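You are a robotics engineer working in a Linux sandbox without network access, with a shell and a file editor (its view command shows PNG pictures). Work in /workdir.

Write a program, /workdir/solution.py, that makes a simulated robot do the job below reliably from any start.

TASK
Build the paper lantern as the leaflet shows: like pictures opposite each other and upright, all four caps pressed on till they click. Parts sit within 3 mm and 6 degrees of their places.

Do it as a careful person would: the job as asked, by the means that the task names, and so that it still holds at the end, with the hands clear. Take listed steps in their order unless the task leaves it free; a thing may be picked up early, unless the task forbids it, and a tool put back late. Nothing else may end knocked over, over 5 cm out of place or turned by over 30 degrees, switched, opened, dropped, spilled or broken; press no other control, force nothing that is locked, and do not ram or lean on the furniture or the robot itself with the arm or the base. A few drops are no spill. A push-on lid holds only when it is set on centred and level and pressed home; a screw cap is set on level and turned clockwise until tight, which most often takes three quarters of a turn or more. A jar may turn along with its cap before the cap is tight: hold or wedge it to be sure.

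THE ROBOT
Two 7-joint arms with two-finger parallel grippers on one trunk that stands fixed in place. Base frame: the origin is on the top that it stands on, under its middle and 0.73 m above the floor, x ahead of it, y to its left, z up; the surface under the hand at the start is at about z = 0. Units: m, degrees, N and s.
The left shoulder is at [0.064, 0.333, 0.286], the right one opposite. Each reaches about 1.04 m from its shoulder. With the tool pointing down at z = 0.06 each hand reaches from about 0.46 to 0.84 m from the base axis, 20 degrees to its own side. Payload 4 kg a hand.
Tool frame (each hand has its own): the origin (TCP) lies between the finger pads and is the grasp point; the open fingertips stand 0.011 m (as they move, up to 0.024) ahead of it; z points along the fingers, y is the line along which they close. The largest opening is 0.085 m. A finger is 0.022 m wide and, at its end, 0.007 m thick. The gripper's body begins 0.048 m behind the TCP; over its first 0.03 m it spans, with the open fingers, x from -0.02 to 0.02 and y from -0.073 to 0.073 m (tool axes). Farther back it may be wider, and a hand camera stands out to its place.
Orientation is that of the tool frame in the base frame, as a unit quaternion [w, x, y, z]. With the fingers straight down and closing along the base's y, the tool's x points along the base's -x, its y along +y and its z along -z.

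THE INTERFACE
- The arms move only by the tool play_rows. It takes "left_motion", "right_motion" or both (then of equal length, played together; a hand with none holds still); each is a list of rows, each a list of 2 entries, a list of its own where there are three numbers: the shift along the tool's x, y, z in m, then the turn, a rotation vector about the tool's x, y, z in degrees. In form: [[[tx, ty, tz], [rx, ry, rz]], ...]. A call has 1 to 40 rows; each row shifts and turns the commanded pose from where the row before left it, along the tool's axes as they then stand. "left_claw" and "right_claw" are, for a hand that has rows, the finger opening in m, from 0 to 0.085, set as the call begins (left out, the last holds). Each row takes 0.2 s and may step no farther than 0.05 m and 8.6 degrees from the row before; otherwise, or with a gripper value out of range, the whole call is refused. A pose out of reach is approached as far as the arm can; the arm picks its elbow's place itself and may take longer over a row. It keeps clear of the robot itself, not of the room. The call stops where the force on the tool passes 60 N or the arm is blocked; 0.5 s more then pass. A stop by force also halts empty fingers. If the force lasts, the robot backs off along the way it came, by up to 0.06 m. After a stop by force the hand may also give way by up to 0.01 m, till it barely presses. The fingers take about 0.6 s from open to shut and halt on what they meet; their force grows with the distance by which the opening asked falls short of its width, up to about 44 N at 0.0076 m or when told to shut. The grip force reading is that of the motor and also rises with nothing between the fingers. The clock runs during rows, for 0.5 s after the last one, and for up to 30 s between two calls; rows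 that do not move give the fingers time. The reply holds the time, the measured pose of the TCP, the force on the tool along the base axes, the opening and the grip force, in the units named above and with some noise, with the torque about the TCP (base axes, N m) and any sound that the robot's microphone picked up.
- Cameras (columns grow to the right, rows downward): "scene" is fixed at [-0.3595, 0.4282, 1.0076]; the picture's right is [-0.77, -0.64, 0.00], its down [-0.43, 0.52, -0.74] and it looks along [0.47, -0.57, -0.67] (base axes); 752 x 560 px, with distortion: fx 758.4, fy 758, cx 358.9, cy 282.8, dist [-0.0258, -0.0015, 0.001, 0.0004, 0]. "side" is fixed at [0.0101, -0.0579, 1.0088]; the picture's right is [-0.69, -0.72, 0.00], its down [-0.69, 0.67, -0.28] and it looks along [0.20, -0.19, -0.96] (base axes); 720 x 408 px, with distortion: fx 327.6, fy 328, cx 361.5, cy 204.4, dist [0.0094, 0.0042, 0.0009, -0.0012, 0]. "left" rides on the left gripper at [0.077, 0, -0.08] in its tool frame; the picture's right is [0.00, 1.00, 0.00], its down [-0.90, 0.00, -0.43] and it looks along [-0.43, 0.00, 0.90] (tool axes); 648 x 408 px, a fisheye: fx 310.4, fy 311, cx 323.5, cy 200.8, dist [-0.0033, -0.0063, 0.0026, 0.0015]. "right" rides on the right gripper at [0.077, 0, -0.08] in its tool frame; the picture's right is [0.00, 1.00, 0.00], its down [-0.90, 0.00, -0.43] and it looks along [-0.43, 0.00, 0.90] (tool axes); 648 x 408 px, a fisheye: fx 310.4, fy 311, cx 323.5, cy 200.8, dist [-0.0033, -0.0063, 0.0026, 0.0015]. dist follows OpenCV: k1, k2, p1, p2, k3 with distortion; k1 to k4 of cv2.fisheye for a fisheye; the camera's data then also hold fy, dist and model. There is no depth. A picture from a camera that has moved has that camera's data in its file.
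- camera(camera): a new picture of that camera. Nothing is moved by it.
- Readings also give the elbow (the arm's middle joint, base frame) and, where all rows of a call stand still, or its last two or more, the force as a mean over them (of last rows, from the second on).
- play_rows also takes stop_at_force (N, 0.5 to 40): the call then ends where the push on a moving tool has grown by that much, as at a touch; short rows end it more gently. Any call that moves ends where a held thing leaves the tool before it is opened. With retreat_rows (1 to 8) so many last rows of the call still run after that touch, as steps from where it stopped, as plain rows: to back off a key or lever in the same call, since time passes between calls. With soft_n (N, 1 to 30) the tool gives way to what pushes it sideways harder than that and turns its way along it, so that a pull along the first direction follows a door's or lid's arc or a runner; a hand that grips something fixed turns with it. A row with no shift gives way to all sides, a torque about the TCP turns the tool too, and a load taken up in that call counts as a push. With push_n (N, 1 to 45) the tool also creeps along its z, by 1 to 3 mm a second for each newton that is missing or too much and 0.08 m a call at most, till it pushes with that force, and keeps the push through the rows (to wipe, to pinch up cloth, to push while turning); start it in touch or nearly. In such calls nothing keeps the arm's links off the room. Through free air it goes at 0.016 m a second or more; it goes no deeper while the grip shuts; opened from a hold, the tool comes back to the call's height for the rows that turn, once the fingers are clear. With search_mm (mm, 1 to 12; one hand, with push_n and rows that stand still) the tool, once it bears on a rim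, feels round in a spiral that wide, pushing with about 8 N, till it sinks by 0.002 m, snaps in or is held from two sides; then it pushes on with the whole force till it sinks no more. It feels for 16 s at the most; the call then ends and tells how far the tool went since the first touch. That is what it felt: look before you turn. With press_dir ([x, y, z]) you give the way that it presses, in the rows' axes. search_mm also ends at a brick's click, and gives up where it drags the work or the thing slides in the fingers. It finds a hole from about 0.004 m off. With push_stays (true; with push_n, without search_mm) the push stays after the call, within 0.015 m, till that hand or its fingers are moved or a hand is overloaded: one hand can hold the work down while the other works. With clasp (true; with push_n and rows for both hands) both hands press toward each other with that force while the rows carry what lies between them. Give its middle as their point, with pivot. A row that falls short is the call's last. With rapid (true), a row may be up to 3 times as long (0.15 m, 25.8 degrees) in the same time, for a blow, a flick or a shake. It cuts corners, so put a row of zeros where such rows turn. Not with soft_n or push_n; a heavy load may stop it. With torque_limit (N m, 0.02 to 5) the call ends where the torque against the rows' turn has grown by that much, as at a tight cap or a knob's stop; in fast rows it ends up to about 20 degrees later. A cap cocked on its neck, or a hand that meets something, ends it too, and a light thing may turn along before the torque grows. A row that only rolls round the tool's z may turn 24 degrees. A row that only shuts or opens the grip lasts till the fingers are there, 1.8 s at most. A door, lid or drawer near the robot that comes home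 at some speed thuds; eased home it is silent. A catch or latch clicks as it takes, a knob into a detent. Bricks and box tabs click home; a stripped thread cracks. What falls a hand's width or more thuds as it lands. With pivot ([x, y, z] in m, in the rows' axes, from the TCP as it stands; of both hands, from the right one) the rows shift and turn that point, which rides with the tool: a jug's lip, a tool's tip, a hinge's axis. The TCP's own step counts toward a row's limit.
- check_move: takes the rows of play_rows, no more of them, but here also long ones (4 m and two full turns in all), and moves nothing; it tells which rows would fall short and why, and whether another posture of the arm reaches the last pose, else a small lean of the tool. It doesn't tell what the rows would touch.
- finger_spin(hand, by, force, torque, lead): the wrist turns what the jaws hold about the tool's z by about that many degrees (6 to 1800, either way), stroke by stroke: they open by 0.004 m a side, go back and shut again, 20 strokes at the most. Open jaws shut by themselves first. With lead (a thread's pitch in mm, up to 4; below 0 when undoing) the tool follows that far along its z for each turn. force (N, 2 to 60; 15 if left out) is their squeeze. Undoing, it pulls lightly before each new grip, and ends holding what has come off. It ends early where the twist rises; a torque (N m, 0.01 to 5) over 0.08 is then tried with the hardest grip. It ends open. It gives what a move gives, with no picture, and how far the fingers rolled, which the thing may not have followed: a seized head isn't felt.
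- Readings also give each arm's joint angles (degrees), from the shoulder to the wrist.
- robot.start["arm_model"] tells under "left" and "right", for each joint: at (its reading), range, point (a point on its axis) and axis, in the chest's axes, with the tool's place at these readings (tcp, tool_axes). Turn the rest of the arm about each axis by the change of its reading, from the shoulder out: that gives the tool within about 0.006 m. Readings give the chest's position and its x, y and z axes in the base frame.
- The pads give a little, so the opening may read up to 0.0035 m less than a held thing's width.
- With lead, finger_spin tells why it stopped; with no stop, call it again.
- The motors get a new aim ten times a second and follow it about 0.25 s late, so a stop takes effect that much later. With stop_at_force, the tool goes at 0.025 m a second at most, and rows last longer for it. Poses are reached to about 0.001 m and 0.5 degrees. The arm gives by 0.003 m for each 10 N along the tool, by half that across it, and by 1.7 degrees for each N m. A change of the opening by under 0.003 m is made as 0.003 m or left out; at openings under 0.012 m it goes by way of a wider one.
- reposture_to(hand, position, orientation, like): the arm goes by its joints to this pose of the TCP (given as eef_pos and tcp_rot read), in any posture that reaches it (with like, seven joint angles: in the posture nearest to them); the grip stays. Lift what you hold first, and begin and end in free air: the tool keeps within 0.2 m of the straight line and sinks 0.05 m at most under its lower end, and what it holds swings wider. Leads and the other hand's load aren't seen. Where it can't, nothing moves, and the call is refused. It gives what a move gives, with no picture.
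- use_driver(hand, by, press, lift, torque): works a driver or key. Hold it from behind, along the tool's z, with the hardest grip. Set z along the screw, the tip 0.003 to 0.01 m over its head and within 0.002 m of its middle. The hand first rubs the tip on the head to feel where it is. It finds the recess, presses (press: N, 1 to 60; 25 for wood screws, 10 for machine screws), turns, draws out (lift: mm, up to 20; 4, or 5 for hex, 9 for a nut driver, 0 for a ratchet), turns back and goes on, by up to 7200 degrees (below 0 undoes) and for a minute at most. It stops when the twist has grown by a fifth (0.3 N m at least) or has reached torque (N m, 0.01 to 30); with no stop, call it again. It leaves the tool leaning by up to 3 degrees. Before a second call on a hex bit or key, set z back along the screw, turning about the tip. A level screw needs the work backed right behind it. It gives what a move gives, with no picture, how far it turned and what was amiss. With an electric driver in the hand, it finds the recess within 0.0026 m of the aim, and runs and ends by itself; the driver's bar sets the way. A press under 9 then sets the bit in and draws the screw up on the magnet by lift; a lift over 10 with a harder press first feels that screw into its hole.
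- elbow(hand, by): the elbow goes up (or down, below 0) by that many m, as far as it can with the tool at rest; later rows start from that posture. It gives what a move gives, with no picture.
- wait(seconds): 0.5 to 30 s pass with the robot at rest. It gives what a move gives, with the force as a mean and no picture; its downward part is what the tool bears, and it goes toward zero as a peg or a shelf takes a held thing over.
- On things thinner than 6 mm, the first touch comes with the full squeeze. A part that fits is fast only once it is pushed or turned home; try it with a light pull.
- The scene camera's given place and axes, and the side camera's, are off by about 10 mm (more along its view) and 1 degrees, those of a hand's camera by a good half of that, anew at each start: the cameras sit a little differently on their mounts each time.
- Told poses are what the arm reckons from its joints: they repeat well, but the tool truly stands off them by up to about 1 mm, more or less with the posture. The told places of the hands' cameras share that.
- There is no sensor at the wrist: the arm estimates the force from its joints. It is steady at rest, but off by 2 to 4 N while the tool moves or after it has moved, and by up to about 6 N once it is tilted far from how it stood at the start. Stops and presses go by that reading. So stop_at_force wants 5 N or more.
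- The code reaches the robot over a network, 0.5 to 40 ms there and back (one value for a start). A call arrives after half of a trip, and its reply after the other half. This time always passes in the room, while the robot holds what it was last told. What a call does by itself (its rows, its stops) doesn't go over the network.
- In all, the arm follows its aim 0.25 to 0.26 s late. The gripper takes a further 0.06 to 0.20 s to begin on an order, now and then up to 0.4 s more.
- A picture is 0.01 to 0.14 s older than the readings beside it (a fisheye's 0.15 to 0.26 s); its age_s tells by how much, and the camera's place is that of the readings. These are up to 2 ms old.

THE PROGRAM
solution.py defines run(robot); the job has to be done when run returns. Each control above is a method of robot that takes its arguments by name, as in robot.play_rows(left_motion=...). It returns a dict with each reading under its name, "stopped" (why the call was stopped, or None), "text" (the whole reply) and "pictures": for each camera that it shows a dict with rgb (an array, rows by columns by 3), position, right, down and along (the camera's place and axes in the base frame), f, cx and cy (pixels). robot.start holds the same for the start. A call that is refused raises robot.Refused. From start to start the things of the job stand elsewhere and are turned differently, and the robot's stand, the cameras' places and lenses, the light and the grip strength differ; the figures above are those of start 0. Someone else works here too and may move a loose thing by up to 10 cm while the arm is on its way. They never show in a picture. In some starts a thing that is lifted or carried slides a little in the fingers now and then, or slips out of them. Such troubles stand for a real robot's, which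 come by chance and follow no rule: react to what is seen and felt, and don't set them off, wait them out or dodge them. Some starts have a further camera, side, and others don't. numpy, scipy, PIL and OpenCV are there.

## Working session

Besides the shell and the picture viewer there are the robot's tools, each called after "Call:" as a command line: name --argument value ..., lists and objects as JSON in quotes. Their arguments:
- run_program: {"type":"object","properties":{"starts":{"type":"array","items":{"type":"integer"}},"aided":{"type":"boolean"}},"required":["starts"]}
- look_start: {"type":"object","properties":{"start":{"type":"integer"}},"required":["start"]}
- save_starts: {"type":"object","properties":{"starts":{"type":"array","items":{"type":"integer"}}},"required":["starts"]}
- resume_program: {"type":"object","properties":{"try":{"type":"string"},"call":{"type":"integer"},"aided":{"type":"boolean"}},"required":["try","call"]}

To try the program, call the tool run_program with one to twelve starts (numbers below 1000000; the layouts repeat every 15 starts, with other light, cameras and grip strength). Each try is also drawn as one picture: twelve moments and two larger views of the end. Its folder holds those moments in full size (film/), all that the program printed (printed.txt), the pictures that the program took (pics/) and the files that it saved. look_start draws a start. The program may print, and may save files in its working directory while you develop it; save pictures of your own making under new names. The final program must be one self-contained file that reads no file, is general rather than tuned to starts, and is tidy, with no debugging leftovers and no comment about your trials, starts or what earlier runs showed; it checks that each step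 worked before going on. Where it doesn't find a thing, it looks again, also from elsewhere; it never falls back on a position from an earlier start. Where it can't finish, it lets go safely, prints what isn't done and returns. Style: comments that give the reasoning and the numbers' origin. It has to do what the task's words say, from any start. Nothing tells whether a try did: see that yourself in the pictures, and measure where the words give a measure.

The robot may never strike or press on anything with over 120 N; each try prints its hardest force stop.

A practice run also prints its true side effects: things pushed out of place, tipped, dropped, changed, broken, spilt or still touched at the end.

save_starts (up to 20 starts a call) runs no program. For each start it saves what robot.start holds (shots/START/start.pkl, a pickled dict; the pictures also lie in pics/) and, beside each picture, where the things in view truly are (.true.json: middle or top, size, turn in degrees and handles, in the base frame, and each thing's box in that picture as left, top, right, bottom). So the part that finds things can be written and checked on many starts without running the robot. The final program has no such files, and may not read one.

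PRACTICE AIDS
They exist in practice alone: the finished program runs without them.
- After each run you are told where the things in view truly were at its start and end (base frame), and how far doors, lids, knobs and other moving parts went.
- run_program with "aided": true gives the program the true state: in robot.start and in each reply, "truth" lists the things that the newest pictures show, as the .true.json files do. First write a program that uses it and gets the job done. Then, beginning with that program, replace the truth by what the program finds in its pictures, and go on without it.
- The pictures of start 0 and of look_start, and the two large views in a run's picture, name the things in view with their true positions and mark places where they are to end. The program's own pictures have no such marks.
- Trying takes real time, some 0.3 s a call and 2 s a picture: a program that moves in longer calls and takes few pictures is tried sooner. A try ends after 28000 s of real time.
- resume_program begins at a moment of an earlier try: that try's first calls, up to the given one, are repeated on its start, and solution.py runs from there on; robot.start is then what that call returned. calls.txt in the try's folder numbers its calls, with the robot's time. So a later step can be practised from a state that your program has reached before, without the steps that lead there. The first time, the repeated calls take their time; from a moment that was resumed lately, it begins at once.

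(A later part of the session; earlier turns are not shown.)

```bash
cd /workdir; ls dev
```

```text
Run 009 (8 starts layout 13, aided, blind): grip strength 24-43 N; start 58: candle moved 9cm by someone + crown left the tool on lift; start 13: cap ended 22cm off. Cap NOT home = centre z .182 (home .180): weak grip lets cap ride up, fingertips bear on crown. truth in replies is live.
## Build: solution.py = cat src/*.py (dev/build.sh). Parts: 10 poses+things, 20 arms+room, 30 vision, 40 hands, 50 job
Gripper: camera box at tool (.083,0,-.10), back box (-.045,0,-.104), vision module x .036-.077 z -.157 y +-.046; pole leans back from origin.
45_panel_A.py
__pycache__
bench_find.py
bench_land.py
bench_slide.py
bf.sh
bl.sh
build.sh
cam0.py
cases.py
clasp0.py
common.py
drop.py
drop4.py
ed.py
exp10.py
exp11.py
exp12.py
exp13.py
exp14.py
exp15.py
exp2.py
exp3.py
exp4.py
exp5.py
exp6.py
exp7.py
exp8.py
exp9.py
exp_full_aided.py
exp_panel.py
extra_truth
falls.pkl
falls.py
feas.py
feas2.py
judge.py
lay
layouts.py
lib0.py
mont.py
raise0.py
raise1.py
resume.py
slides.py
solution_ctx_start.py
solution_run048.py
src_v1
src_v2
trace.py
```

```bash
cd /workdir; grep -v "^END\|^ *$\|find panel\|stops so far\|review\| move " runs/063_start3003/printed.txt | cut -c1-200 | sed -n 38,110p; cat dev/exp15.py; cat /tmp/f.py
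```

```text
    [262] look panel(1) 0.93 by [ -5.9   3.3 -20.3] 29.3 err [-2.   0.5  1.7] 0.5 t60 toadstool
   tilt -59.3
    [266] look panel(1) 0.95 by [-6.4  4.1 -9.6] 16.3 err [-1.3  0.5  2.1] 0.9 t44 toadstool
   tilt -43.0
    [270] look panel(1) 0.96 by [-1.5  0.7 -1.5] 2.4 err [-0.8  0.3  2.6] 0.5 t41 toadstool
   tilt -40.7
    [274] look panel(1) 0.93 by [-0.4  0.2 -0.6] 1.3 err [-1.2 -0.5  2. ] 0.6 t40 toadstool
   tilt -39.4
    [278] look panel(1) 0.94 by [-0.3  0.3 -0.5] 0.8 err [-0.5 -0.2  2.5] 0.5 t39 toadstool
   tilt -38.6
    [282] look panel(1) 0.93 by [ 0.3  0.  -0.2] 0.7 err [-0.1 -0.2  2.3] 0.9 t39 toadstool
   tilt -38.0
    [286] look panel(1) 0.95 by [-0.9  0.2  0.3] 0.5 err [-1.1  0.   2.6] 0.7 t39 toadstool
   tilt -38.2
    [290] look panel(1) 0.94 by [-0.5  0.2 -1. ] 0.6 err [-1.6  0.2  2.7] 0.3 t38 toadstool
   tilt -37.7
    [294] look panel(1) 0.95 by [-0.3  0.2 -0.3] 0.8 err [-0.9  0.4  2.3] 0.3 t37 toadstool
   tilt -36.9
    [298] look panel(1) 0.88 by [12.2 -6.6 15.4] 26.6 err [-1.8  0.7  1.8] -0.1 t64 toadstool
   tilt -63.5
    [302] look panel(1) 0.45 by [-42.5  23.3 -22.1] 76.6 err [-34.2  32.   84.6] 1.3 t78 toadstool
   tilt 13.1
   truth err [-34.2  32.   84.6] 1.3 t78 toadstool
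Going on after this: the panel is not between the hands
  [313] t=1096.3 elbow  ['right hand out of reach, approached as far as the arm can: row 1'] [0.5544, -0.1835, 0.221] F [2.2, 1.1, 1.6] 0.0847 0.0
    [344] confirm panel(1) 0.30 by [ -1.9  -0.9 -13.5] 12.6 err [ -3.1  -1.1 -13.3] 0.1 t78 toadstool
    [344] confirm panel(1) 0.94 by [ 2.5  1.3 12.8] 12.7 err [-0.6  0.2 -0.5] -0.1 t78 toadstool
STUCK neither arm can bring the panel to its place
real time 678 s, cpu 84 s


# ===== development: go on from a fallen panel =====
import glob as _gl
PATIENCE = 7
def _case(robot):
    C = [(f.split('/')[3], _pk.load(open(f, 'rb'))['call']) for f in _gl.glob('/workdir/runs/057*/fall*.pkl')] + _CASES
    def off(c):
        s = [x for x in _pk.load(open('/workdir/runs/%s/shots.pkl' % c[0], 'rb'))['shots'] if x['n'] <= c[1] and x['cam'] != 'scene'][-1]['state']
        return sum(np.abs(np.array(s[k + '_joint angles']) - robot.start[k + '_joint angles']).sum() for k in ('left', 'right'))
    return min(C, key=off)
def _panel_truth(p):
    T = [x for x in _LOG['spy'].r.camera(camera='scene').get('truth') or [] if ' panel' in x['name']]
    return [(x['centre'], x['yaw'], x['tilt']) for x in T if length(p.middle - x['centre']) < 0.08]
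def _moved(r, s, *a, **k):
    print('   [%d] move %s gap %.1f leans %s z %.3f F %.1f %.1f slack %.1f' % (_LOG['spy'].n, _sys._getframe(2).f_code.co_name, s.state[2] * 1e3, s.state[1], s.state[0][2, 3], *s.forces(), s.slack() * 1e3))
_wrap(Clasp, 'move', _moved)
_wrap(Clasp, 'look', lambda r, s, *a: print('   tilt %.1f' % s.tilt))
_stand = Clasp.stand_up
def _standing(s):
    print('CLASP', s.span, s.hang, s.leans, s.twisted, place_of(s.standing), 'tilt', s.tilt)
    try: _stand(s)
    finally: print('   truth', _vs(s.thing))
Clasp.stand_up = _standing
def _run(robot):
    run, n = _case(robot); print('CASE', run, n)
    cell = restored(robot, run, n)
    _, _, pose, half = _pk.load(open('/workdir/dev/lay/lay%d.pkl' % (int(run.split('start')[1]) % 15), 'rb'))
    cell.table = Thing('table', pose, solids=[block((*(2 * half[:2]), FILM), (0, 0, -FILM), 'table')]); cell.border = [border_of(cell.table, cell.the('leaflet'))]
    if run == '034_start0': cell.the('leaflet').pose = cell.the('leaflet').pose @ turn('z', 180); cell.border = [border_of(cell.table, cell.the('leaflet'))]
    for t in cell.things:
        if t.host is cell.base: cell.take_seat(t); t.built_in = t.kind != 'cap'
    fallen = [t for t in cell.all('panel') if t.host is None and t.picture != 'gone']
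    for t in fallen: t.strayed = True; cell.lose(t)
    b = Builder(cell); undone = b.undone
    def some():
        if all(t.host is cell.base and t.seat in cell.base.seats['panel'] for t in fallen) and _sys._getframe(1).f_code.co_name == 'build': raise Stuck('DONE')
        L = [(s[0], [p for p in s[1] if p in fallen], s[2]) for s in undone() if any(p in fallen for p in s[1])]
        return L
    b.undone = some
    try: print(b.build())
    except Stuck as e: print('STUCK', e)
import sys; sys.path.insert(0,'dev')
from cases import *
def real():
    for run in ('024_start3','026_start61','032_start2000','032_start2001'):
        S=load(run); ns=list(S); c=cell_at(S[ns[-1]]); l=laid_out(int(run.split('start')[1])%15); c.table,c.border=l.table,l.border
        for h in c.hands: h.held=None
        yield run,c,[p for p in c.all('panel') if p.strayed][0]
for name,c,p in itertools.chain(real(),cases()):
    t0=time.time(); b=Builder(c); seats=[s for s in c.base.seats['panel'] if all(length(t.place-place_of(s.pose))>0.01 for t in c.things)][:2]
    s='t%.0f z%.0f'%(np.degrees(np.arccos(min(1,abs(p.pose[2,1])))),p.middle[2]*1e3); out=[]
    for k in clasps(c,p):
        l=1 if b.leads_on(k,seats,1) else 2 if b.leads_on(k,seats,2) else 0
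        out.append((k.span,round(k.hang,3),k.leans.tolist(),k.twisted.tolist(),round(length((place_of(k.standing)-p.middle)[:2]),2),l))
        if l: break
    print(name,s,p.middle,len(out),out[-1:],'%.1fs'%(time.time()-t0),flush=True)
```

```bash
cd /workdir; for f in dev/45_panel_A.py dev/exp_panel.py dev/raise0.py dev/raise1.py dev/clasp0.py dev/exp1[0-4].py dev/exp[2-9].py; do echo "=== $f $(wc -l < $f)"; grep -v '^\s*$' $f | head -5 | cut -c1-200; done; grep -n "panel" src/10_things.py src/40_plans.py | cut -c1-200
```

```text
=== dev/45_panel_A.py 135
# ------------------------------------------------------------------------ a panel that has fallen
# Lying flat, a panel is wider than the jaws. So one hand's shut fingers back its foot, while the other presses
# the end of a pad on its top edge and raises it like a strut. Past upright it tips onto the second finger.
# These poses are given from the middle of its foot, with x pointing away from its top and z up.
SPAN = 0.055            # between the two fingers; the second then reaches farthest in under the top edge
=== dev/exp_panel.py 40
def _truth(name):
    return [(x['centre'], x['yaw'], x['tilt'], x['size']) for x in _LOG['spy'].r.camera(camera='scene').get('truth') if name in x['name']]
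def _build(self):
    cell = self.cell
    HANDLING['panel'].rests = [STANDING]
=== dev/raise0.py 26
import sys; sys.path.insert(0,'dev')
from common import *
GAP=0.055
def tilted(theta): return turn('y', np.asarray(theta,float) - 90) @ shift(0.0027) @ turn('z', 90)
def lifter_poses(side,gamma,back=8):
=== dev/raise1.py 30
import sys; sys.path.insert(0,'dev')
from raise0 import *
LS=[(side,ga) for side in (1,-1) for ga in (-45,-30,-15,0,15,30,45)]
LP=np.array([lifter_poses(s,g,12) for s,g in LS])
SS=(-60,-45,-33,33,45,60)
=== dev/clasp0.py 28
def clasp_tools(hub, span, leans, gap=0.0):
    """Poses of the left and right tool; hub's x points from the right hand to the left."""
    tip = turn('z', 180) @ DOWN @ shift(0.011, 0, 0.0025 - fingertips(0))
    return [hub @ turn('x', lean) @ turn('z', yaw) @ shift(span / 2 + gap) @ tip for lean, yaw in zip(leans, (0, 180))]
def clasp_options(hands, panel, turns=(0, 90, -90), ins=(0.02, 0.035), twist=20):
=== dev/exp10.py 46
OP = 0.04
TIP = np.array([(x, 0, fingertips(OP) - 0.0005) for x in (-0.011, 0.011)])
def at_edge(tilt, roll):
    turned = turn('y', -3) @ DOWN
    corners = carry(turned, TIP)
=== dev/exp11.py 20
def _run(robot):
    cell = restored(robot, '034_start0', 147); hand = cell.hands[0]
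    at = shift(0.55, 0.36, 0)
    hand.go(at @ shift(z=0.08) @ DOWN, 0)
    for op, axis, leans in ((0, 'x', (0, 10, 20, 30, 45, -10, -20, -30, -45)), (0, 'y', (0, 10, 20, 35, -10, -20, -35))):
=== dev/exp12.py 45
def _run(robot):
    cell = restored(robot, '034_start0', 147); lifter, stop = cell.hands
    cell.things = [t for t in cell.things if t.kind != 'panel' or t.host]
    def truth():
        T = robot.r.camera(camera='scene').get('truth')
=== dev/exp13.py 22
def _run(robot):
    cell = restored(robot, '034_start0', 147); hand = cell.hands[0]
    cell.things = [t for t in cell.things if t.kind != 'panel' or t.host]
    def truth():
        T = robot.r.camera(camera='scene').get('truth')
=== dev/exp14.py 52
def _run(robot):
    cell = restored(robot, '034_start0', 147); L, R = cell.hands
    cell.things = [t for t in cell.things if t.kind != 'panel' or t.host]
    def truth():
        T = robot.r.camera(camera='scene').get('truth')
=== dev/exp2.py 28
def _run(robot):
    cell = restored(robot, '024_start3', 190); hand = cell.hands[1]
    part = [p for p in cell.all('panel') if p.strayed][0]
    def at(x, z, yaw, h, opening):
        p = place_of(part.pose @ shift(x, 0, z)); return on_table(p[0], p[1], -4 + yaw, h + fingertips(opening)) @ DOWN
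=== dev/exp3.py 23
def _run(robot):
    cell = restored(robot, '024_start3', 190); hand = cell.hands[1]
    part = [p for p in cell.all('panel') if p.strayed][0]
    options = []
    for sx, top, flip in itertools.product((1, -1), (0, 1), (0, 180)):
=== dev/exp4.py 11
def _run(robot):
    cell = restored(robot, '030_start1002', 875)
    cell.table = Thing('table', on_table(0.408, -0.233, 45), solids=[block((0.742, 1.4, FILM), (0, 0, 0), 'table')]); cell.border = [border_of(cell.table)]
    for t in cell.things:
        if t.host is cell.base: cell.take_seat(t); t.built_in = t.kind != 'cap'
=== dev/exp5.py 17
def _run(robot):
    cell = restored(robot, '024_start3', 190); hand = cell.hands[1]
    part = [p for p in cell.all('panel') if p.strayed][0]
    x, y, _ = part.middle
    tool = on_table(x, y, 86, fingertips(0.08) + 0.0054) @ DOWN
=== dev/exp6.py 15
def _run(robot):
    cell = Cell(robot); cell.survey(); cell.inspect('panel')
    b = Builder(cell)
    move = best_move(cell.hands[:1], cell.all('panel'), cell.base.seats['panel']); hand = move.hand
    b.fetch(move)
=== dev/exp7.py 25
def _run(robot):
    cell = restored(robot, '034_start0', 147); hand = cell.hands[1]
    cell.things = [t for t in cell.things if t.kind != 'panel' or t.host]
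    (c, yaw, _), = _truth('panel')
    L, H, SIG = 0.104, 0.002, _SIG
=== dev/exp8.py 41
def _run(robot):
    cell = restored(robot, '034_start0', 147); hand = cell.hands[1]
    cell.things = [t for t in cell.things if t.kind != 'panel' or t.host]
    rack = cell.all('panel rack')[0]
    def truth():
=== dev/exp9.py 26
def _run(robot):
    cell = restored(robot, '034_start0', 147); hand = cell.hands[1]
    cell.things = []
    def truth():
        T = robot.r.camera(camera='scene').get('truth')
src/10_things.py:1:"""Builds the paper lantern: candle, four posts, toadstool panels, fir panels, crown, four caps.
src/10_things.py:155:CORNER = 0.058          # sockets, posts, panels and crown holes lie this far from the middle
src/10_things.py:176:    'panel': [block((PANEL_WIDTH, 0.0054, PANEL_HEIGHT), (0, 0, 0), 'wood')],
src/10_things.py:183:    'panel rack': [block((0.132, 0.180, 0.028), (0, 0, 0), 'orange')],
src/10_things.py:194:    'panel rack': {'panel': ([shift(0, y, 0.006) for y in (-0.0675, -0.0225, 0.0225, 0.0675)], 0.022)},
src/10_things.py:198:        'panel': ([turn('z', a) @ shift(0, -CORNER, BASE_TOP) for a in QUARTERS], CROWN_SEAT - BASE_TOP),
src/10_things.py:203:PERIODS = {'leaflet': 360, 'panel rack': 180, 'post rack': 180, 'base': 90, 'crown': 90, 'paper box': 180}
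src/10_things.py:222:        self.picture = None     # of a panel: 'toadstool' or 'fir'
src/10_things.py:262:        return tuple(sorted(own | {'white', 'toadstool', 'fir'} if self.kind == 'panel' else own))
src/40_plans.py:35:    'panel': Handling(0.005, [shift(x, 0, 0.110) for x in (0, -0.015, 0.015)],
```

```bash
cd /workdir; cat src/40_plans.py
```

```text
# -------------------------------------------------------------------------------- choosing a grip

class Handling:
    """How one kind of part is held and put in."""

    def __init__(self, width, spots, others, yaws, standoff, sag, push, twins, rests):
        self.width = width          # between the pads
        self.spots = spots          # where the middle of the pads' last 22 mm may lie
        self.others = others        # more such spots, best first, for a part that has strayed
        self.yaws = yaws            # directions in which the fingers may close on it
        self.standoff = standoff    # the hand looks from so far behind the grip, clear of the part
        self.sag = sag              # so far it can slide down in the fingers and still be held
        self.hover = sag + 0.010    # it is lifted so far over what held it, and waits so far over its seat
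        self.push = push            # the force that tells that it goes no farther into its seat
        self.twins = [turn('z', yaw) for yaw in twins]      # turns that leave it the same
        self.rests = rests          # attitudes in which it may be set down on the table


def on_axis(*heights):
    return [shift(z=height) for height in heights]


def on_bars(*offsets):
    return [turn('z', yaw) @ shift(x, 0.061, 0.006) for x in offsets for yaw in QUARTERS]


ROUND = range(0, 360, 30)
STANDING, LYING = np.eye(4), turn('x', 90)
DROPPED = shift(z=0.009)    # leaning fingers may reach below a cap, which is then let go from up to this high
HANDLING = {
    'candle': Handling(0.040, on_axis(0.034), on_axis(0.044, 0.022), ROUND,
                       0.075, 0.018, 8, ROUND, [STANDING, LYING]),
    'post': Handling(0.020, on_axis(0.123), on_axis(0.085, 0.105, 0.065, 0.136, 0.045, 0.026), QUARTERS,
                     0.080, 0.028, 12, [0], [LYING]),
    'panel': Handling(0.005, [shift(x, 0, 0.110) for x in (0, -0.015, 0.015)],
                      [shift(x, 0, z) for z in (0.114, 0.08) for x in (-0.036, 0.036)], (0, 180),
                      0.075, 0.028, 12, (0, 180), []),
    'crown': Handling(0.030, on_bars(0, -0.012, 0.012), on_bars(-0.026, 0.026), (0, 180),
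                      0.075, 0.008, 12, QUARTERS, [STANDING]),
    'cap': Handling(0.022, on_axis(0.008), [], ROUND, 0.055, 0.008, 8, ROUND, [DROPPED, DROPPED @ LYING]),
}
STEEPEST = 70       # a hand that leans more sees too little of the seat, and its wrist comes near the table


def twins_of(part):
    """Turns that leave a part the same; a round one may have any yaw."""
    return turn('z', np.arange(0, 360, 2)) if part.solids[0].round else HANDLING[part.kind].twins


def opening_for(thing):
    """A part that has fallen often lies close to something, so the fingers go down closer to it."""
    return HANDLING[thing.kind].width + (0.009 if thing.strayed else 0.022)


def grips(thing):
    """Tool poses in the thing's frame that grip it as it lies, and how awkward each is.

    The hand may lean about the line that the fingers close along; that keeps the pads flat on the
    part and brings places near the arm's foot or far from it within reach.
    """
    handling, found, costs = HANDLING[thing.kind], [], []
    pad = fingertips(handling.width) - 0.011
    corners = [(x, y, pad + 0.011) for x in (-0.011, 0.011) for y in (-handling.width / 2, handling.width / 2)]
    spots, yaws = [(spot, 0, 0) for spot in handling.spots], handling.yaws
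    if thing.strayed:       # it may lie in a tight place, so it gets more choice
        spots += [(spot, 0, 10 + 3 * rank) for rank, spot in enumerate(handling.others)]
        if thing.solids[0].round:
            spots, yaws = spots + [(handling.spots[0], aside, 15) for aside in (-0.005, 0.005)], range(0, 360, 10)
    rest = shift(z=-thing.lowest) @ thing.pose if thing.kind == 'cap' else thing.laid_flat(thing.pose)
    for (spot, aside, cost), yaw, lean in itertools.product(spots, yaws, range(-180, 180, 15)):
        tool = rest @ spot @ turn('z', yaw) @ DOWN @ turn('y', lean) @ shift(aside, 0, -pad)
        rise = max(0, 0.002 - carry(tool, corners)[:, 2].min())         # fingertips stay off what it rests on
        grip = inverse(rest) @ shift(z=rise) @ tool
        tool = thing.pose @ grip
        if lean_of(tool) < STEEPEST and abs(tool[2, 1]) < 0.85 and rise < 0.0125:
            found.append(grip)
            costs.append(cost + lean_of(tool) + 600 * abs((inverse(spot) @ shift())[0, 3]))
    return np.array(found).reshape(-1, 4, 4), np.array(costs)


def held_balls(thing, grip):
    """A held thing, also as it would hang had it slid, as balls of no size in the tool frame.

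    grip is the tool's pose in the thing's frame.
    """
    skin = thing.skin()
    points = carry(inverse(grip), np.vstack([skin, skin[skin[:, 2] < 0.015] - (0, 0, HANDLING[thing.kind].sag)]))
    return np.c_[points, np.zeros(len(points))]


def way_in(tool, handling, rise):
    """The straight moves at a grip or a release: backed off, there, and risen with the part."""
    return np.stack([tool @ shift(z=-handling.standoff), tool @ shift(z=-handling.standoff / 2), tool,
                     shift(z=rise / 2) @ tool, shift(z=rise) @ tool], -3)


def lift_height(thing):
    """How far a thing has to go straight up to come free of what it stands in."""
    return HANDLING[thing.kind].hover + (0.01 if thing.seat is None else thing.seat.entry)


class Move:
    """One way to bring a thing to a seat: grip is the tool's pose in the thing's frame, twin the
    turn by which the thing ends up in its seat."""

    def __init__(self, hand, thing, grip, seat, twin, cost):
        self.hand, self.thing, self.grip, self.seat, self.twin, self.cost = hand, thing, grip, seat, twin, cost

    @property
    def goal(self):
        return self.seat.pose @ self.twin

    @property
    def landing(self):
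        """Where the thing comes to rest when it is let go."""
        return self.goal if self.seat.host else self.thing.laid_flat(self.goal)

    def path(self):
        """The free path of the tool from over the thing to over its seat, or None."""
        room, handling = self.hand.room([self.thing], planning=True), HANDLING[self.thing.kind]
        ends = [shift(z=lift_height(self.thing)) @ self.thing.pose,
                shift(z=self.seat.entry + handling.hover) @ self.goal]
        balls = np.vstack([hand_balls(handling.width), held_balls(self.thing, self.grip)])
        return room.route(*room.arm.solve(np.array(ends) @ self.grip), balls, self.thing)


def usable_grips(hand, room, thing):
    """The grips that a hand can take, their costs and their joint angles. room must not hold the thing."""
    handling = HANDLING[thing.kind]
    if hand.held is thing:
        return hand.grip[None], np.zeros(1), room.arm.solve(way_in(hand.tool[None], handling, 0)[:, 2:])
    balls = hand_balls(opening_for(thing))
    held, costs = grips(thing)
    picks = way_in(thing.pose @ held, handling, lift_height(thing))
    itself = gaps_to([thing], carry(picks[:, :3], balls[:, :3]), balls[:, 3]).min((1, 2)) > 0.001
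    good = itself & room.allows(picks, balls, 0.001).all(1)
    return held[good], costs[good], room.arm.solve(picks[good])


def moves_to(hand, room, thing, usable, seat):
    """The moves by which one hand may bring a thing to a seat, best first.

    Both ends are tested here, the path between them is not.
    """
    handling, arm = HANDLING[thing.kind], room.arm
    held, costs, picks = usable
    tools = (seat.pose @ np.array(handling.twins))[:, None] @ held
    ends = way_in(tools, handling, seat.entry + handling.hover)
    q = arm.solve(ends)
    slack = np.minimum(arm.slack(q).min(-1), arm.slack(picks).min(-1)) * (lean_of(tools) < STEEPEST)
    travel = np.abs(q[..., -1, :] - picks[:, -1]) @ (0.03, 0, 0, 0, 0.05, 0, 0.04)
    costs = costs + lean_of(tools) + travel + 1.5 * np.maximum(0, 12 - slack)
    order = [np.unravel_index(i, costs.shape) for i in np.argsort(costs, axis=None) if slack.flat[i] > 0]
    balls = hand_balls(handling.width + 0.014)
    for first in range(0, len(order), 20):
        batch = order[first:first + 20]
        for at, clear in zip(batch, room.allows(np.array([ends[at] for at in batch]), balls, 0.001).all(1)):
            if clear and not hand.avoids(tools[at]) and not hand.avoids(thing.pose @ held[at[1]]):
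                yield Move(hand, thing, held[at[1]], seat, handling.twins[at[0]], costs[at])


def offers_for(hands, thing, seats):
    """For each seat, the moves by which any hand may bring a thing there, best first."""
    able = [hand for hand in hands if hand.held is thing] or hands
    rooms = [hand.room([thing], planning=True) for hand in able]
    usable = [usable_grips(hand, room, thing) for hand, room in zip(able, rooms)]
    for seat in seats:
        moves = [moves_to(hand, room, thing, held, seat) for hand, room, held in zip(able, rooms, usable)]
        yield heapq.merge(*moves, key=lambda move: move.cost)


def roundabout(legs):
    """How much longer a path is than one straight up and straight across."""
    places = place_of(np.vstack(legs))
    across = places[-1] - places[0]
    return length(np.diff(places, axis=0)).sum() - length(across[:2]) - abs(across[2])


def best_move(hands, things, seats, patience=12):
    """The move to make next, when any of the things may go to any of the seats; or None.

    All things are paired with seats at once, so that the last ones are still within one arm's
    reach. The hardest pair goes first, while there is most room round the seats. A long way round
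    counts against a move, as a part is at risk for as long as it is carried.
    """
    offers = {(row, column): moves for row, thing in enumerate(things)
              for column, moves in enumerate(offers_for(hands, thing, seats))}
    pools, free = {pair: list(itertools.islice(moves, 1)) for pair, moves in offers.items()}, []
    for _ in range(patience):
        best = {pair: min(pool, key=lambda move: move.cost) for pair, pool in pools.items() if pool}
        costs = np.full((len(things), len(seats)), 1000.0)
        for pair, move in best.items():
            costs[pair] = move.cost
        pairs = [pair for pair in zip(*linear_sum_assignment(costs ** 2)) if pair in best]
        if not pairs:
            break
        pair = max(pairs, key=lambda pair: costs[pair])
        move = best[pair]
        if move in free:
            return move
        if (legs := move.path()) is None:
            pools[pair].remove(move)
        else:
            free.append(move)
            move.cost += 200 * max(0, roundabout(legs) - 0.1)
        pools[pair] += itertools.islice(offers[pair], 1)
    return min(free, key=lambda move: move.cost, default=None)


def pushes_for(hands, thing, table):
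    """The pushes over the table that would bring a thing to where it can be gripped, best first."""
    rooms, body, found = [hand.room([thing], planning=True) for hand in hands], carry(thing.pose, thing.core()), []
    least = min(0, gaps_to(rooms[0].things, body, 0, table=False).min()) - 0.002      # it may slide along a wall
    for heading, distance in itertools.product(range(0, 360, 15), (0.04, 0.08)):
        push = distance * turn('z', heading)[:3, 0]
        there = Thing(thing.kind, shift(*push) @ thing.pose)
        swept = body + np.linspace(0, push, 6)[:, None]
        inside = table.solids[0].half - np.abs(carry(inverse(table.pose), [there.middle])[0])
        if inside[:2].min() > 0.04 and gaps_to(rooms[0].things, swept, 0, table=False).min() > least:
            choice = sum(len(usable_grips(hand, room, there)[0]) for hand, room in zip(hands, rooms))
            found += [(np.log1p(choice) - 15 * distance, push)] * (choice > 0)
    return [push for _, push in sorted(found, key=lambda entry: -entry[0])]


def ways_to_push(hand, thing, push):
    """Stacks of tool poses in which the shut fingertips come down behind a thing, push it and rise; best first."""
    ahead, balls, body = unit(push), hand_balls(0), carry(thing.pose, thing.skin(0.008))
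    leans, bearings, rolls = np.array([(lean, bearing, roll) for lean in (0, 15, 30, 45, 60)
                                       for bearing in (ROUND if lean else [0]) for roll in ROUND]).T
    tools = turn('z', bearings) @ turn('y', leans) @ turn('z', rolls) @ DOWN @ shift(z=-fingertips(0))
    centres, radii = carry(tools, balls[:, :3]), balls[:, 3]
    lift = thing.lowest + 0.003 - (centres[..., 2] - radii).min(1)
    touching = centres[..., 2] - radii + lift[:, None] < body[:, 2].max()
    back = np.where(touching, centres @ ahead + radii, -1).max(1) - ((body - thing.middle) @ ahead).min() + 0.005
    tools[:, :3, 3] += thing.middle * (1, 1, 0) - back[:, None] * ahead + lift[:, None] * (0, 0, 1)
    stops = np.array([shift(*(share * (push + 0.005 * ahead) + (0, 0, up))) for share, up in
                      ((0, 0.05), (0, 0), (0.33, 0), (0.67, 0), (1, 0), (1, 0.05))])
    ways = (stops @ tools[:, None])[np.argsort(leans - 30 * np.abs(tools[:, :3, 1] @ ahead))]      # flat side ahead
    return ways[hand.room([thing], planning=True).allows(ways, balls, 0.001).all(1)]
```

```bash
cd /workdir; sed -n 95,248p src/20_arms.py; cat dev/cases.py
```

```text
    def balls(self, q, tool_balls):
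        """Centres (..., n, 3) and radii of hand, wrist, forearm and upper arm, in that order."""
        elbow, wrist, tool = self.chain(q)
        links = [wrist + (elbow - wrist) * t for t in np.linspace(0, 1, 6)]
        links += [elbow + (self.shoulder - elbow) * t for t in np.linspace(0, 1, 9)[1:-1]]
        return (np.concatenate([carry(tool, tool_balls[:, :3]), np.stack(links, -2)], -2),
                np.r_[tool_balls[:, 3], np.full(len(links), self.THICK)])


class Room:
    """What one arm has to keep clear of: the table, the things on it, the mast and both arms."""

    MAST = [(np.array([0, 0, 0.0]), np.array([0, 0, 0.05]), 0.055),           # clamp between the arms
            (np.array([0, 0, 0.08]), np.array([-0.22, 0, 1.0]), 0.03)]        # the mast leans back
    ROBOT_GAP = 0.01        # the arm's own guard wants more room than its outline takes

    def __init__(self, arm, things, other_arm, other_q):
        self.arm, self.things = arm, things
        elbow, wrist, tool = other_arm.chain(other_q)
        self.rods = self.MAST + [(other_arm.foot, other_arm.shoulder, Arm.THICK),
                                 (other_arm.shoulder, elbow, Arm.THICK), (elbow, wrist, Arm.THICK),
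                                 (wrist, place_of(tool) - 0.05 * tool[:3, 2], 0.09)]

    def clearance(self, q, tool_balls):
        """Least distance of the arm from anything, for rows of joint angles.

        Parts far from the fingertips are known less well, so they are taken up to 8 mm larger.
        """
        arm, n = self.arm, len(tool_balls)
        points, radii = arm.balls(q.reshape(-1, 7), tool_balls)
        radii = radii + np.clip(0.25 * (radii - 0.008), 0, 0.008)
        gap = gaps_to(self.things, points, radii).min(-1)
        for start, end, radius in self.rods:
            gap = np.minimum(gap, (gap_to_rod(points, start, end, radius + self.ROBOT_GAP) - radii).min(-1))
        own = gap_to_rod(points[:, :n], arm.foot, arm.shoulder, 0.048)
        own = np.minimum(own, gap_to_rod(points[:, :n], arm.shoulder, points[:, n + 5], Arm.THICK))
        return np.minimum(gap, (own - radii[:n]).min(-1)).reshape(q.shape[:-1])

    def allows(self, poses, tool_balls, margin):
        """For a stack of tool poses: whether each is within reach and clear by margin."""
        q = self.arm.solve(poses)
        good = self.arm.slack(q) > 0
        if good.any():
            good[good] = self.clearance(q[good], tool_balls) > margin
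        return good

    def route(self, start, end, tool_balls, load, margin=0.015):
        """A free path between two sets of joint angles, as legs of tool poses, or None.

        Legs are straight in joint space, which keeps them within the limits and bends them round
        the arm's own foot. Where an end lies closer to something than margin, the margin grows
        from there along the way.
        """
        arm, ends = self.arm, np.array([start, end])
        at_ends = np.minimum(self.clearance(ends, tool_balls), margin) - 0.001
        end_places = place_of(arm.chain(ends)[2])

        def free(q):
            away = length(place_of(arm.chain(q)[2])[:, None] - end_places) + 0.002 * np.abs(q[:, 6:] - ends[:, 6])
            return self.clearance(q, tool_balls) > np.minimum(margin, (at_ends + 0.15 * away).min(1))

        ways = itertools.chain(self.low_ways(start, end, tool_balls) if load else (),
                               self.detours(start, end), self.rambles(start, end, free))
        for base in (thing for thing in self.things if thing.kind == 'base' and load and load.kind == 'cap'):
            ways = self.round_lantern(ways, base.place)
        for stops in ways:
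            legs = [self.leg(a, b) for a, b in zip(stops, stops[1:])]
            q = np.vstack(legs)
            if free(q[::4]).all() and free(q).all():
                return [arm.chain(leg)[2] for leg in legs]
        return None

    def moved(self, q, by):
        """The posture with the tool shifted."""
        via = self.arm.solve(shift(*by) @ self.arm.chain(q)[2])
        via[6] = q[6] + wrap(via[6] - q[6])
        return via

    def lifted(self, q, height, out=0):
        """The posture with the tool at another height, and farther from the shoulder by out."""
        place = place_of(self.arm.chain(q)[2])
        return self.moved(q, unit((place - self.arm.shoulder) * (1, 1, 0)) * out + (0, 0, height - place[2]))

    def low_ways(self, start, end, tool_balls):
        """A load that has to go up goes along first and rises last, so that it does not fall far if it falls."""
        low, high = self.arm.chain([start, end])[2][:, 2, 3]
        for share, lift in itertools.product((0.8, 0.65, 0.5, 0.35), (0.025, 0.05)) if high > low + 0.1 else ():
            vias = np.array([self.lifted(start + share * (end - start), height) for height in (low + lift, high)])
            if (self.arm.slack(vias) > 0).all() and self.clearance(vias.mean(0), tool_balls) > 0.03:
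                yield start, self.lifted(start, low + lift), *vias, end

    def round_lantern(self, ways, middle):
        """A cap that fell into the lantern could not be got out, so a path over it is first tried bent round it."""
        for stops in ways:
            for number in range(1, len(stops)):
                q = self.leg(stops[number - 1], stops[number])
                off = (place_of(self.arm.chain(q)[2]) - middle) * (1, 1, 0)
                q, off = q[length(off).argmin()], off[length(off).argmin()]
                for out in (0.09, -0.09) if length(off) < 0.055 else ():
                    via = self.moved(q, out * unit(off) - off + (0, 0, 0.02))
                    if self.arm.slack(via) > 0:
                        yield *stops[:number], via, *stops[number:]
            yield stops

    def detours(self, start, end):
        """Plain paths as lists of stops: straight first, then lifted and bent outward more and more."""
        arm = self.arm

        def lifted(q, height, out=0):
            return self.lifted(q, max(height, arm.chain(q)[2][2, 3]), out)

        yield start, end
        for height in np.arange(min(arm.chain(q)[2][2, 3] for q in (start, end)), 0.56, 0.035):
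            first, last = lifted(start, height), lifted(end, height)
            choices = [[first], [last], [first, last]]
            for out in (0, 0.08, -0.08, 0.16, -0.16):
                half = lifted((start + end) / 2, height, out)
                choices += [[half], [first, half, last]]
            yield from ([start, *vias, end] for vias in choices if all(arm.slack(via) > 0 for via in vias))

    def rambles(self, start, end, free):
        """A path for tight places: trees grow from both ends toward chance postures until they meet."""
        chance, weights = np.random.default_rng(0), np.array([1, 1, 0, 1, 0.5, 0.5, 0.2])
        trees = [[[start]], [[end]]]            # each branch lists its stops from the root on

        def grow(tree, aim):
            branch = min(tree, key=lambda stops: length((stops[-1] - aim) * weights))
            leg = self.leg(branch[-1], aim)
            reached = np.argmin(np.r_[free(leg[1:]), False])
            tree += [branch + [leg[n]] for n in {reached // 2, reached} if n]
            return branch + [leg[reached]], reached == len(leg) - 1

        for count in range(400):
            aim = start + (end - start) * chance.uniform() + chance.normal(0, 1, 7) * (20, 0, 0, 0, 10, 0, 25)
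            aim[1], aim[3] = chance.uniform(-25, 55), 144 - abs(chance.normal(0, 40))
            aim[5] = 180 - aim[1] - aim[3] + chance.normal(10, 25)      # fingers roughly down
            if self.arm.slack(aim) > 0:
                one = grow(trees[count % 2], aim)[0]
                other, met = grow(trees[1 - count % 2], one[-1])
                if met:
                    stops, short = (one + other[::-1] if count % 2 == 0 else other + one[::-1]), [0]
                    while short[-1] < len(stops) - 1:
                        short.append(next((n for n in range(len(stops) - 1, short[-1], -1)
                                           if free(self.leg(stops[short[-1]], stops[n])).all()), short[-1] + 1))
                    yield [stops[n] for n in short]

    def leg(self, start, end):
        """Joint angles from start to end, about 15 mm or 5 degrees of the tool apart."""
        tool = self.arm.chain(np.linspace(start, end, 5))[2]
        count = max(length(np.diff(place_of(tool), axis=0)).sum() / 0.015, np.abs(end - start).max() / 5)
        return np.linspace(start, end, int(count) + 2)


import sys; sys.path.insert(0,'dev')
from common import *
def cases(pat='runs/*/fall*.pkl'):
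    seen=[]
    for f in sorted(glob.glob(pat)):
        d=pickle.load(open(f,'rb')); s=int(f.split('start')[1].split('/')[0]); c=laid_out(s%15)
        T=[Thing(k,p.copy()) for k,p,_,_ in d['things']]
        for t,x in zip(T,d['things']):
            t.picture=x[2]
            if x[3] is not None: t.seat=Seat(T[x[3]],inverse(T[x[3]].pose)@t.pose,0.014)
        p=T[d['n']]; p.strayed=True
        c.things=[t for t in T if t is p or t.kind!='panel' or t.host]
        yield f.split('/')[1][4:]+f[-5],c,p
def plan_view(c,p,scale=420,extra=()):
    im=np.full((400,400,3),235,np.uint8); o=np.r_[0.3,np.clip(p.middle[1],-0.2,0.2)]
    px=lambda P:np.int32(np.c_[200-(P[:,1]-o[1])*scale,200-(P[:,0]-o[0])*scale])
    cv2.fillConvexPoly(im,cv2.convexHull(px(carry(c.table.pose,c.table.solids[0].points))),(230,200,170))
    col={'brown':(40,50,90),'orange':(60,140,230),'wood':(120,200,220),'white':(255,255,255)}
    for t in sorted(c.things,key=lambda t:(t is p,t.middle[2]))+list(extra):
        for s in t.solids:
            if not s.mark:
                h=cv2.convexHull(px(carry(t.pose,s.points)))
                if t is p or t in extra: cv2.polylines(im,[h],True,(0,0,255) if t is p else (0,160,0),1)
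                else: cv2.fillConvexPoly(im,h,col.get(s.colour,(0,0,0))); cv2.polylines(im,[h],True,(0,0,0),1)
    for t in (p,*extra):
        a=px(carry(t.pose,[(0,0,0.065),(0,0,0.13)])); cv2.line(im,tuple(a[0].tolist()),tuple(a[1].tolist()),(0,0,255),1)
    for q in [h.arm.foot for h in c.hands]+[np.zeros(3)]: cv2.circle(im,tuple(px(q[None])[0].tolist()),int(0.05*scale),(90,90,90),-1)
    return im
if __name__=='__main__':
    ims=[]
    for name,c,p in cases():
        im=plan_view(c,p); cv2.putText(im,'%s t%.0f z%.0f'%(name,np.degrees(np.arccos(abs(p.pose[2,1]))),p.middle[2]*1e3),(5,15),0,0.5,(0,0,0)); ims.append(im)
    mont(ims,5,400,'/tmp/m.png')
```

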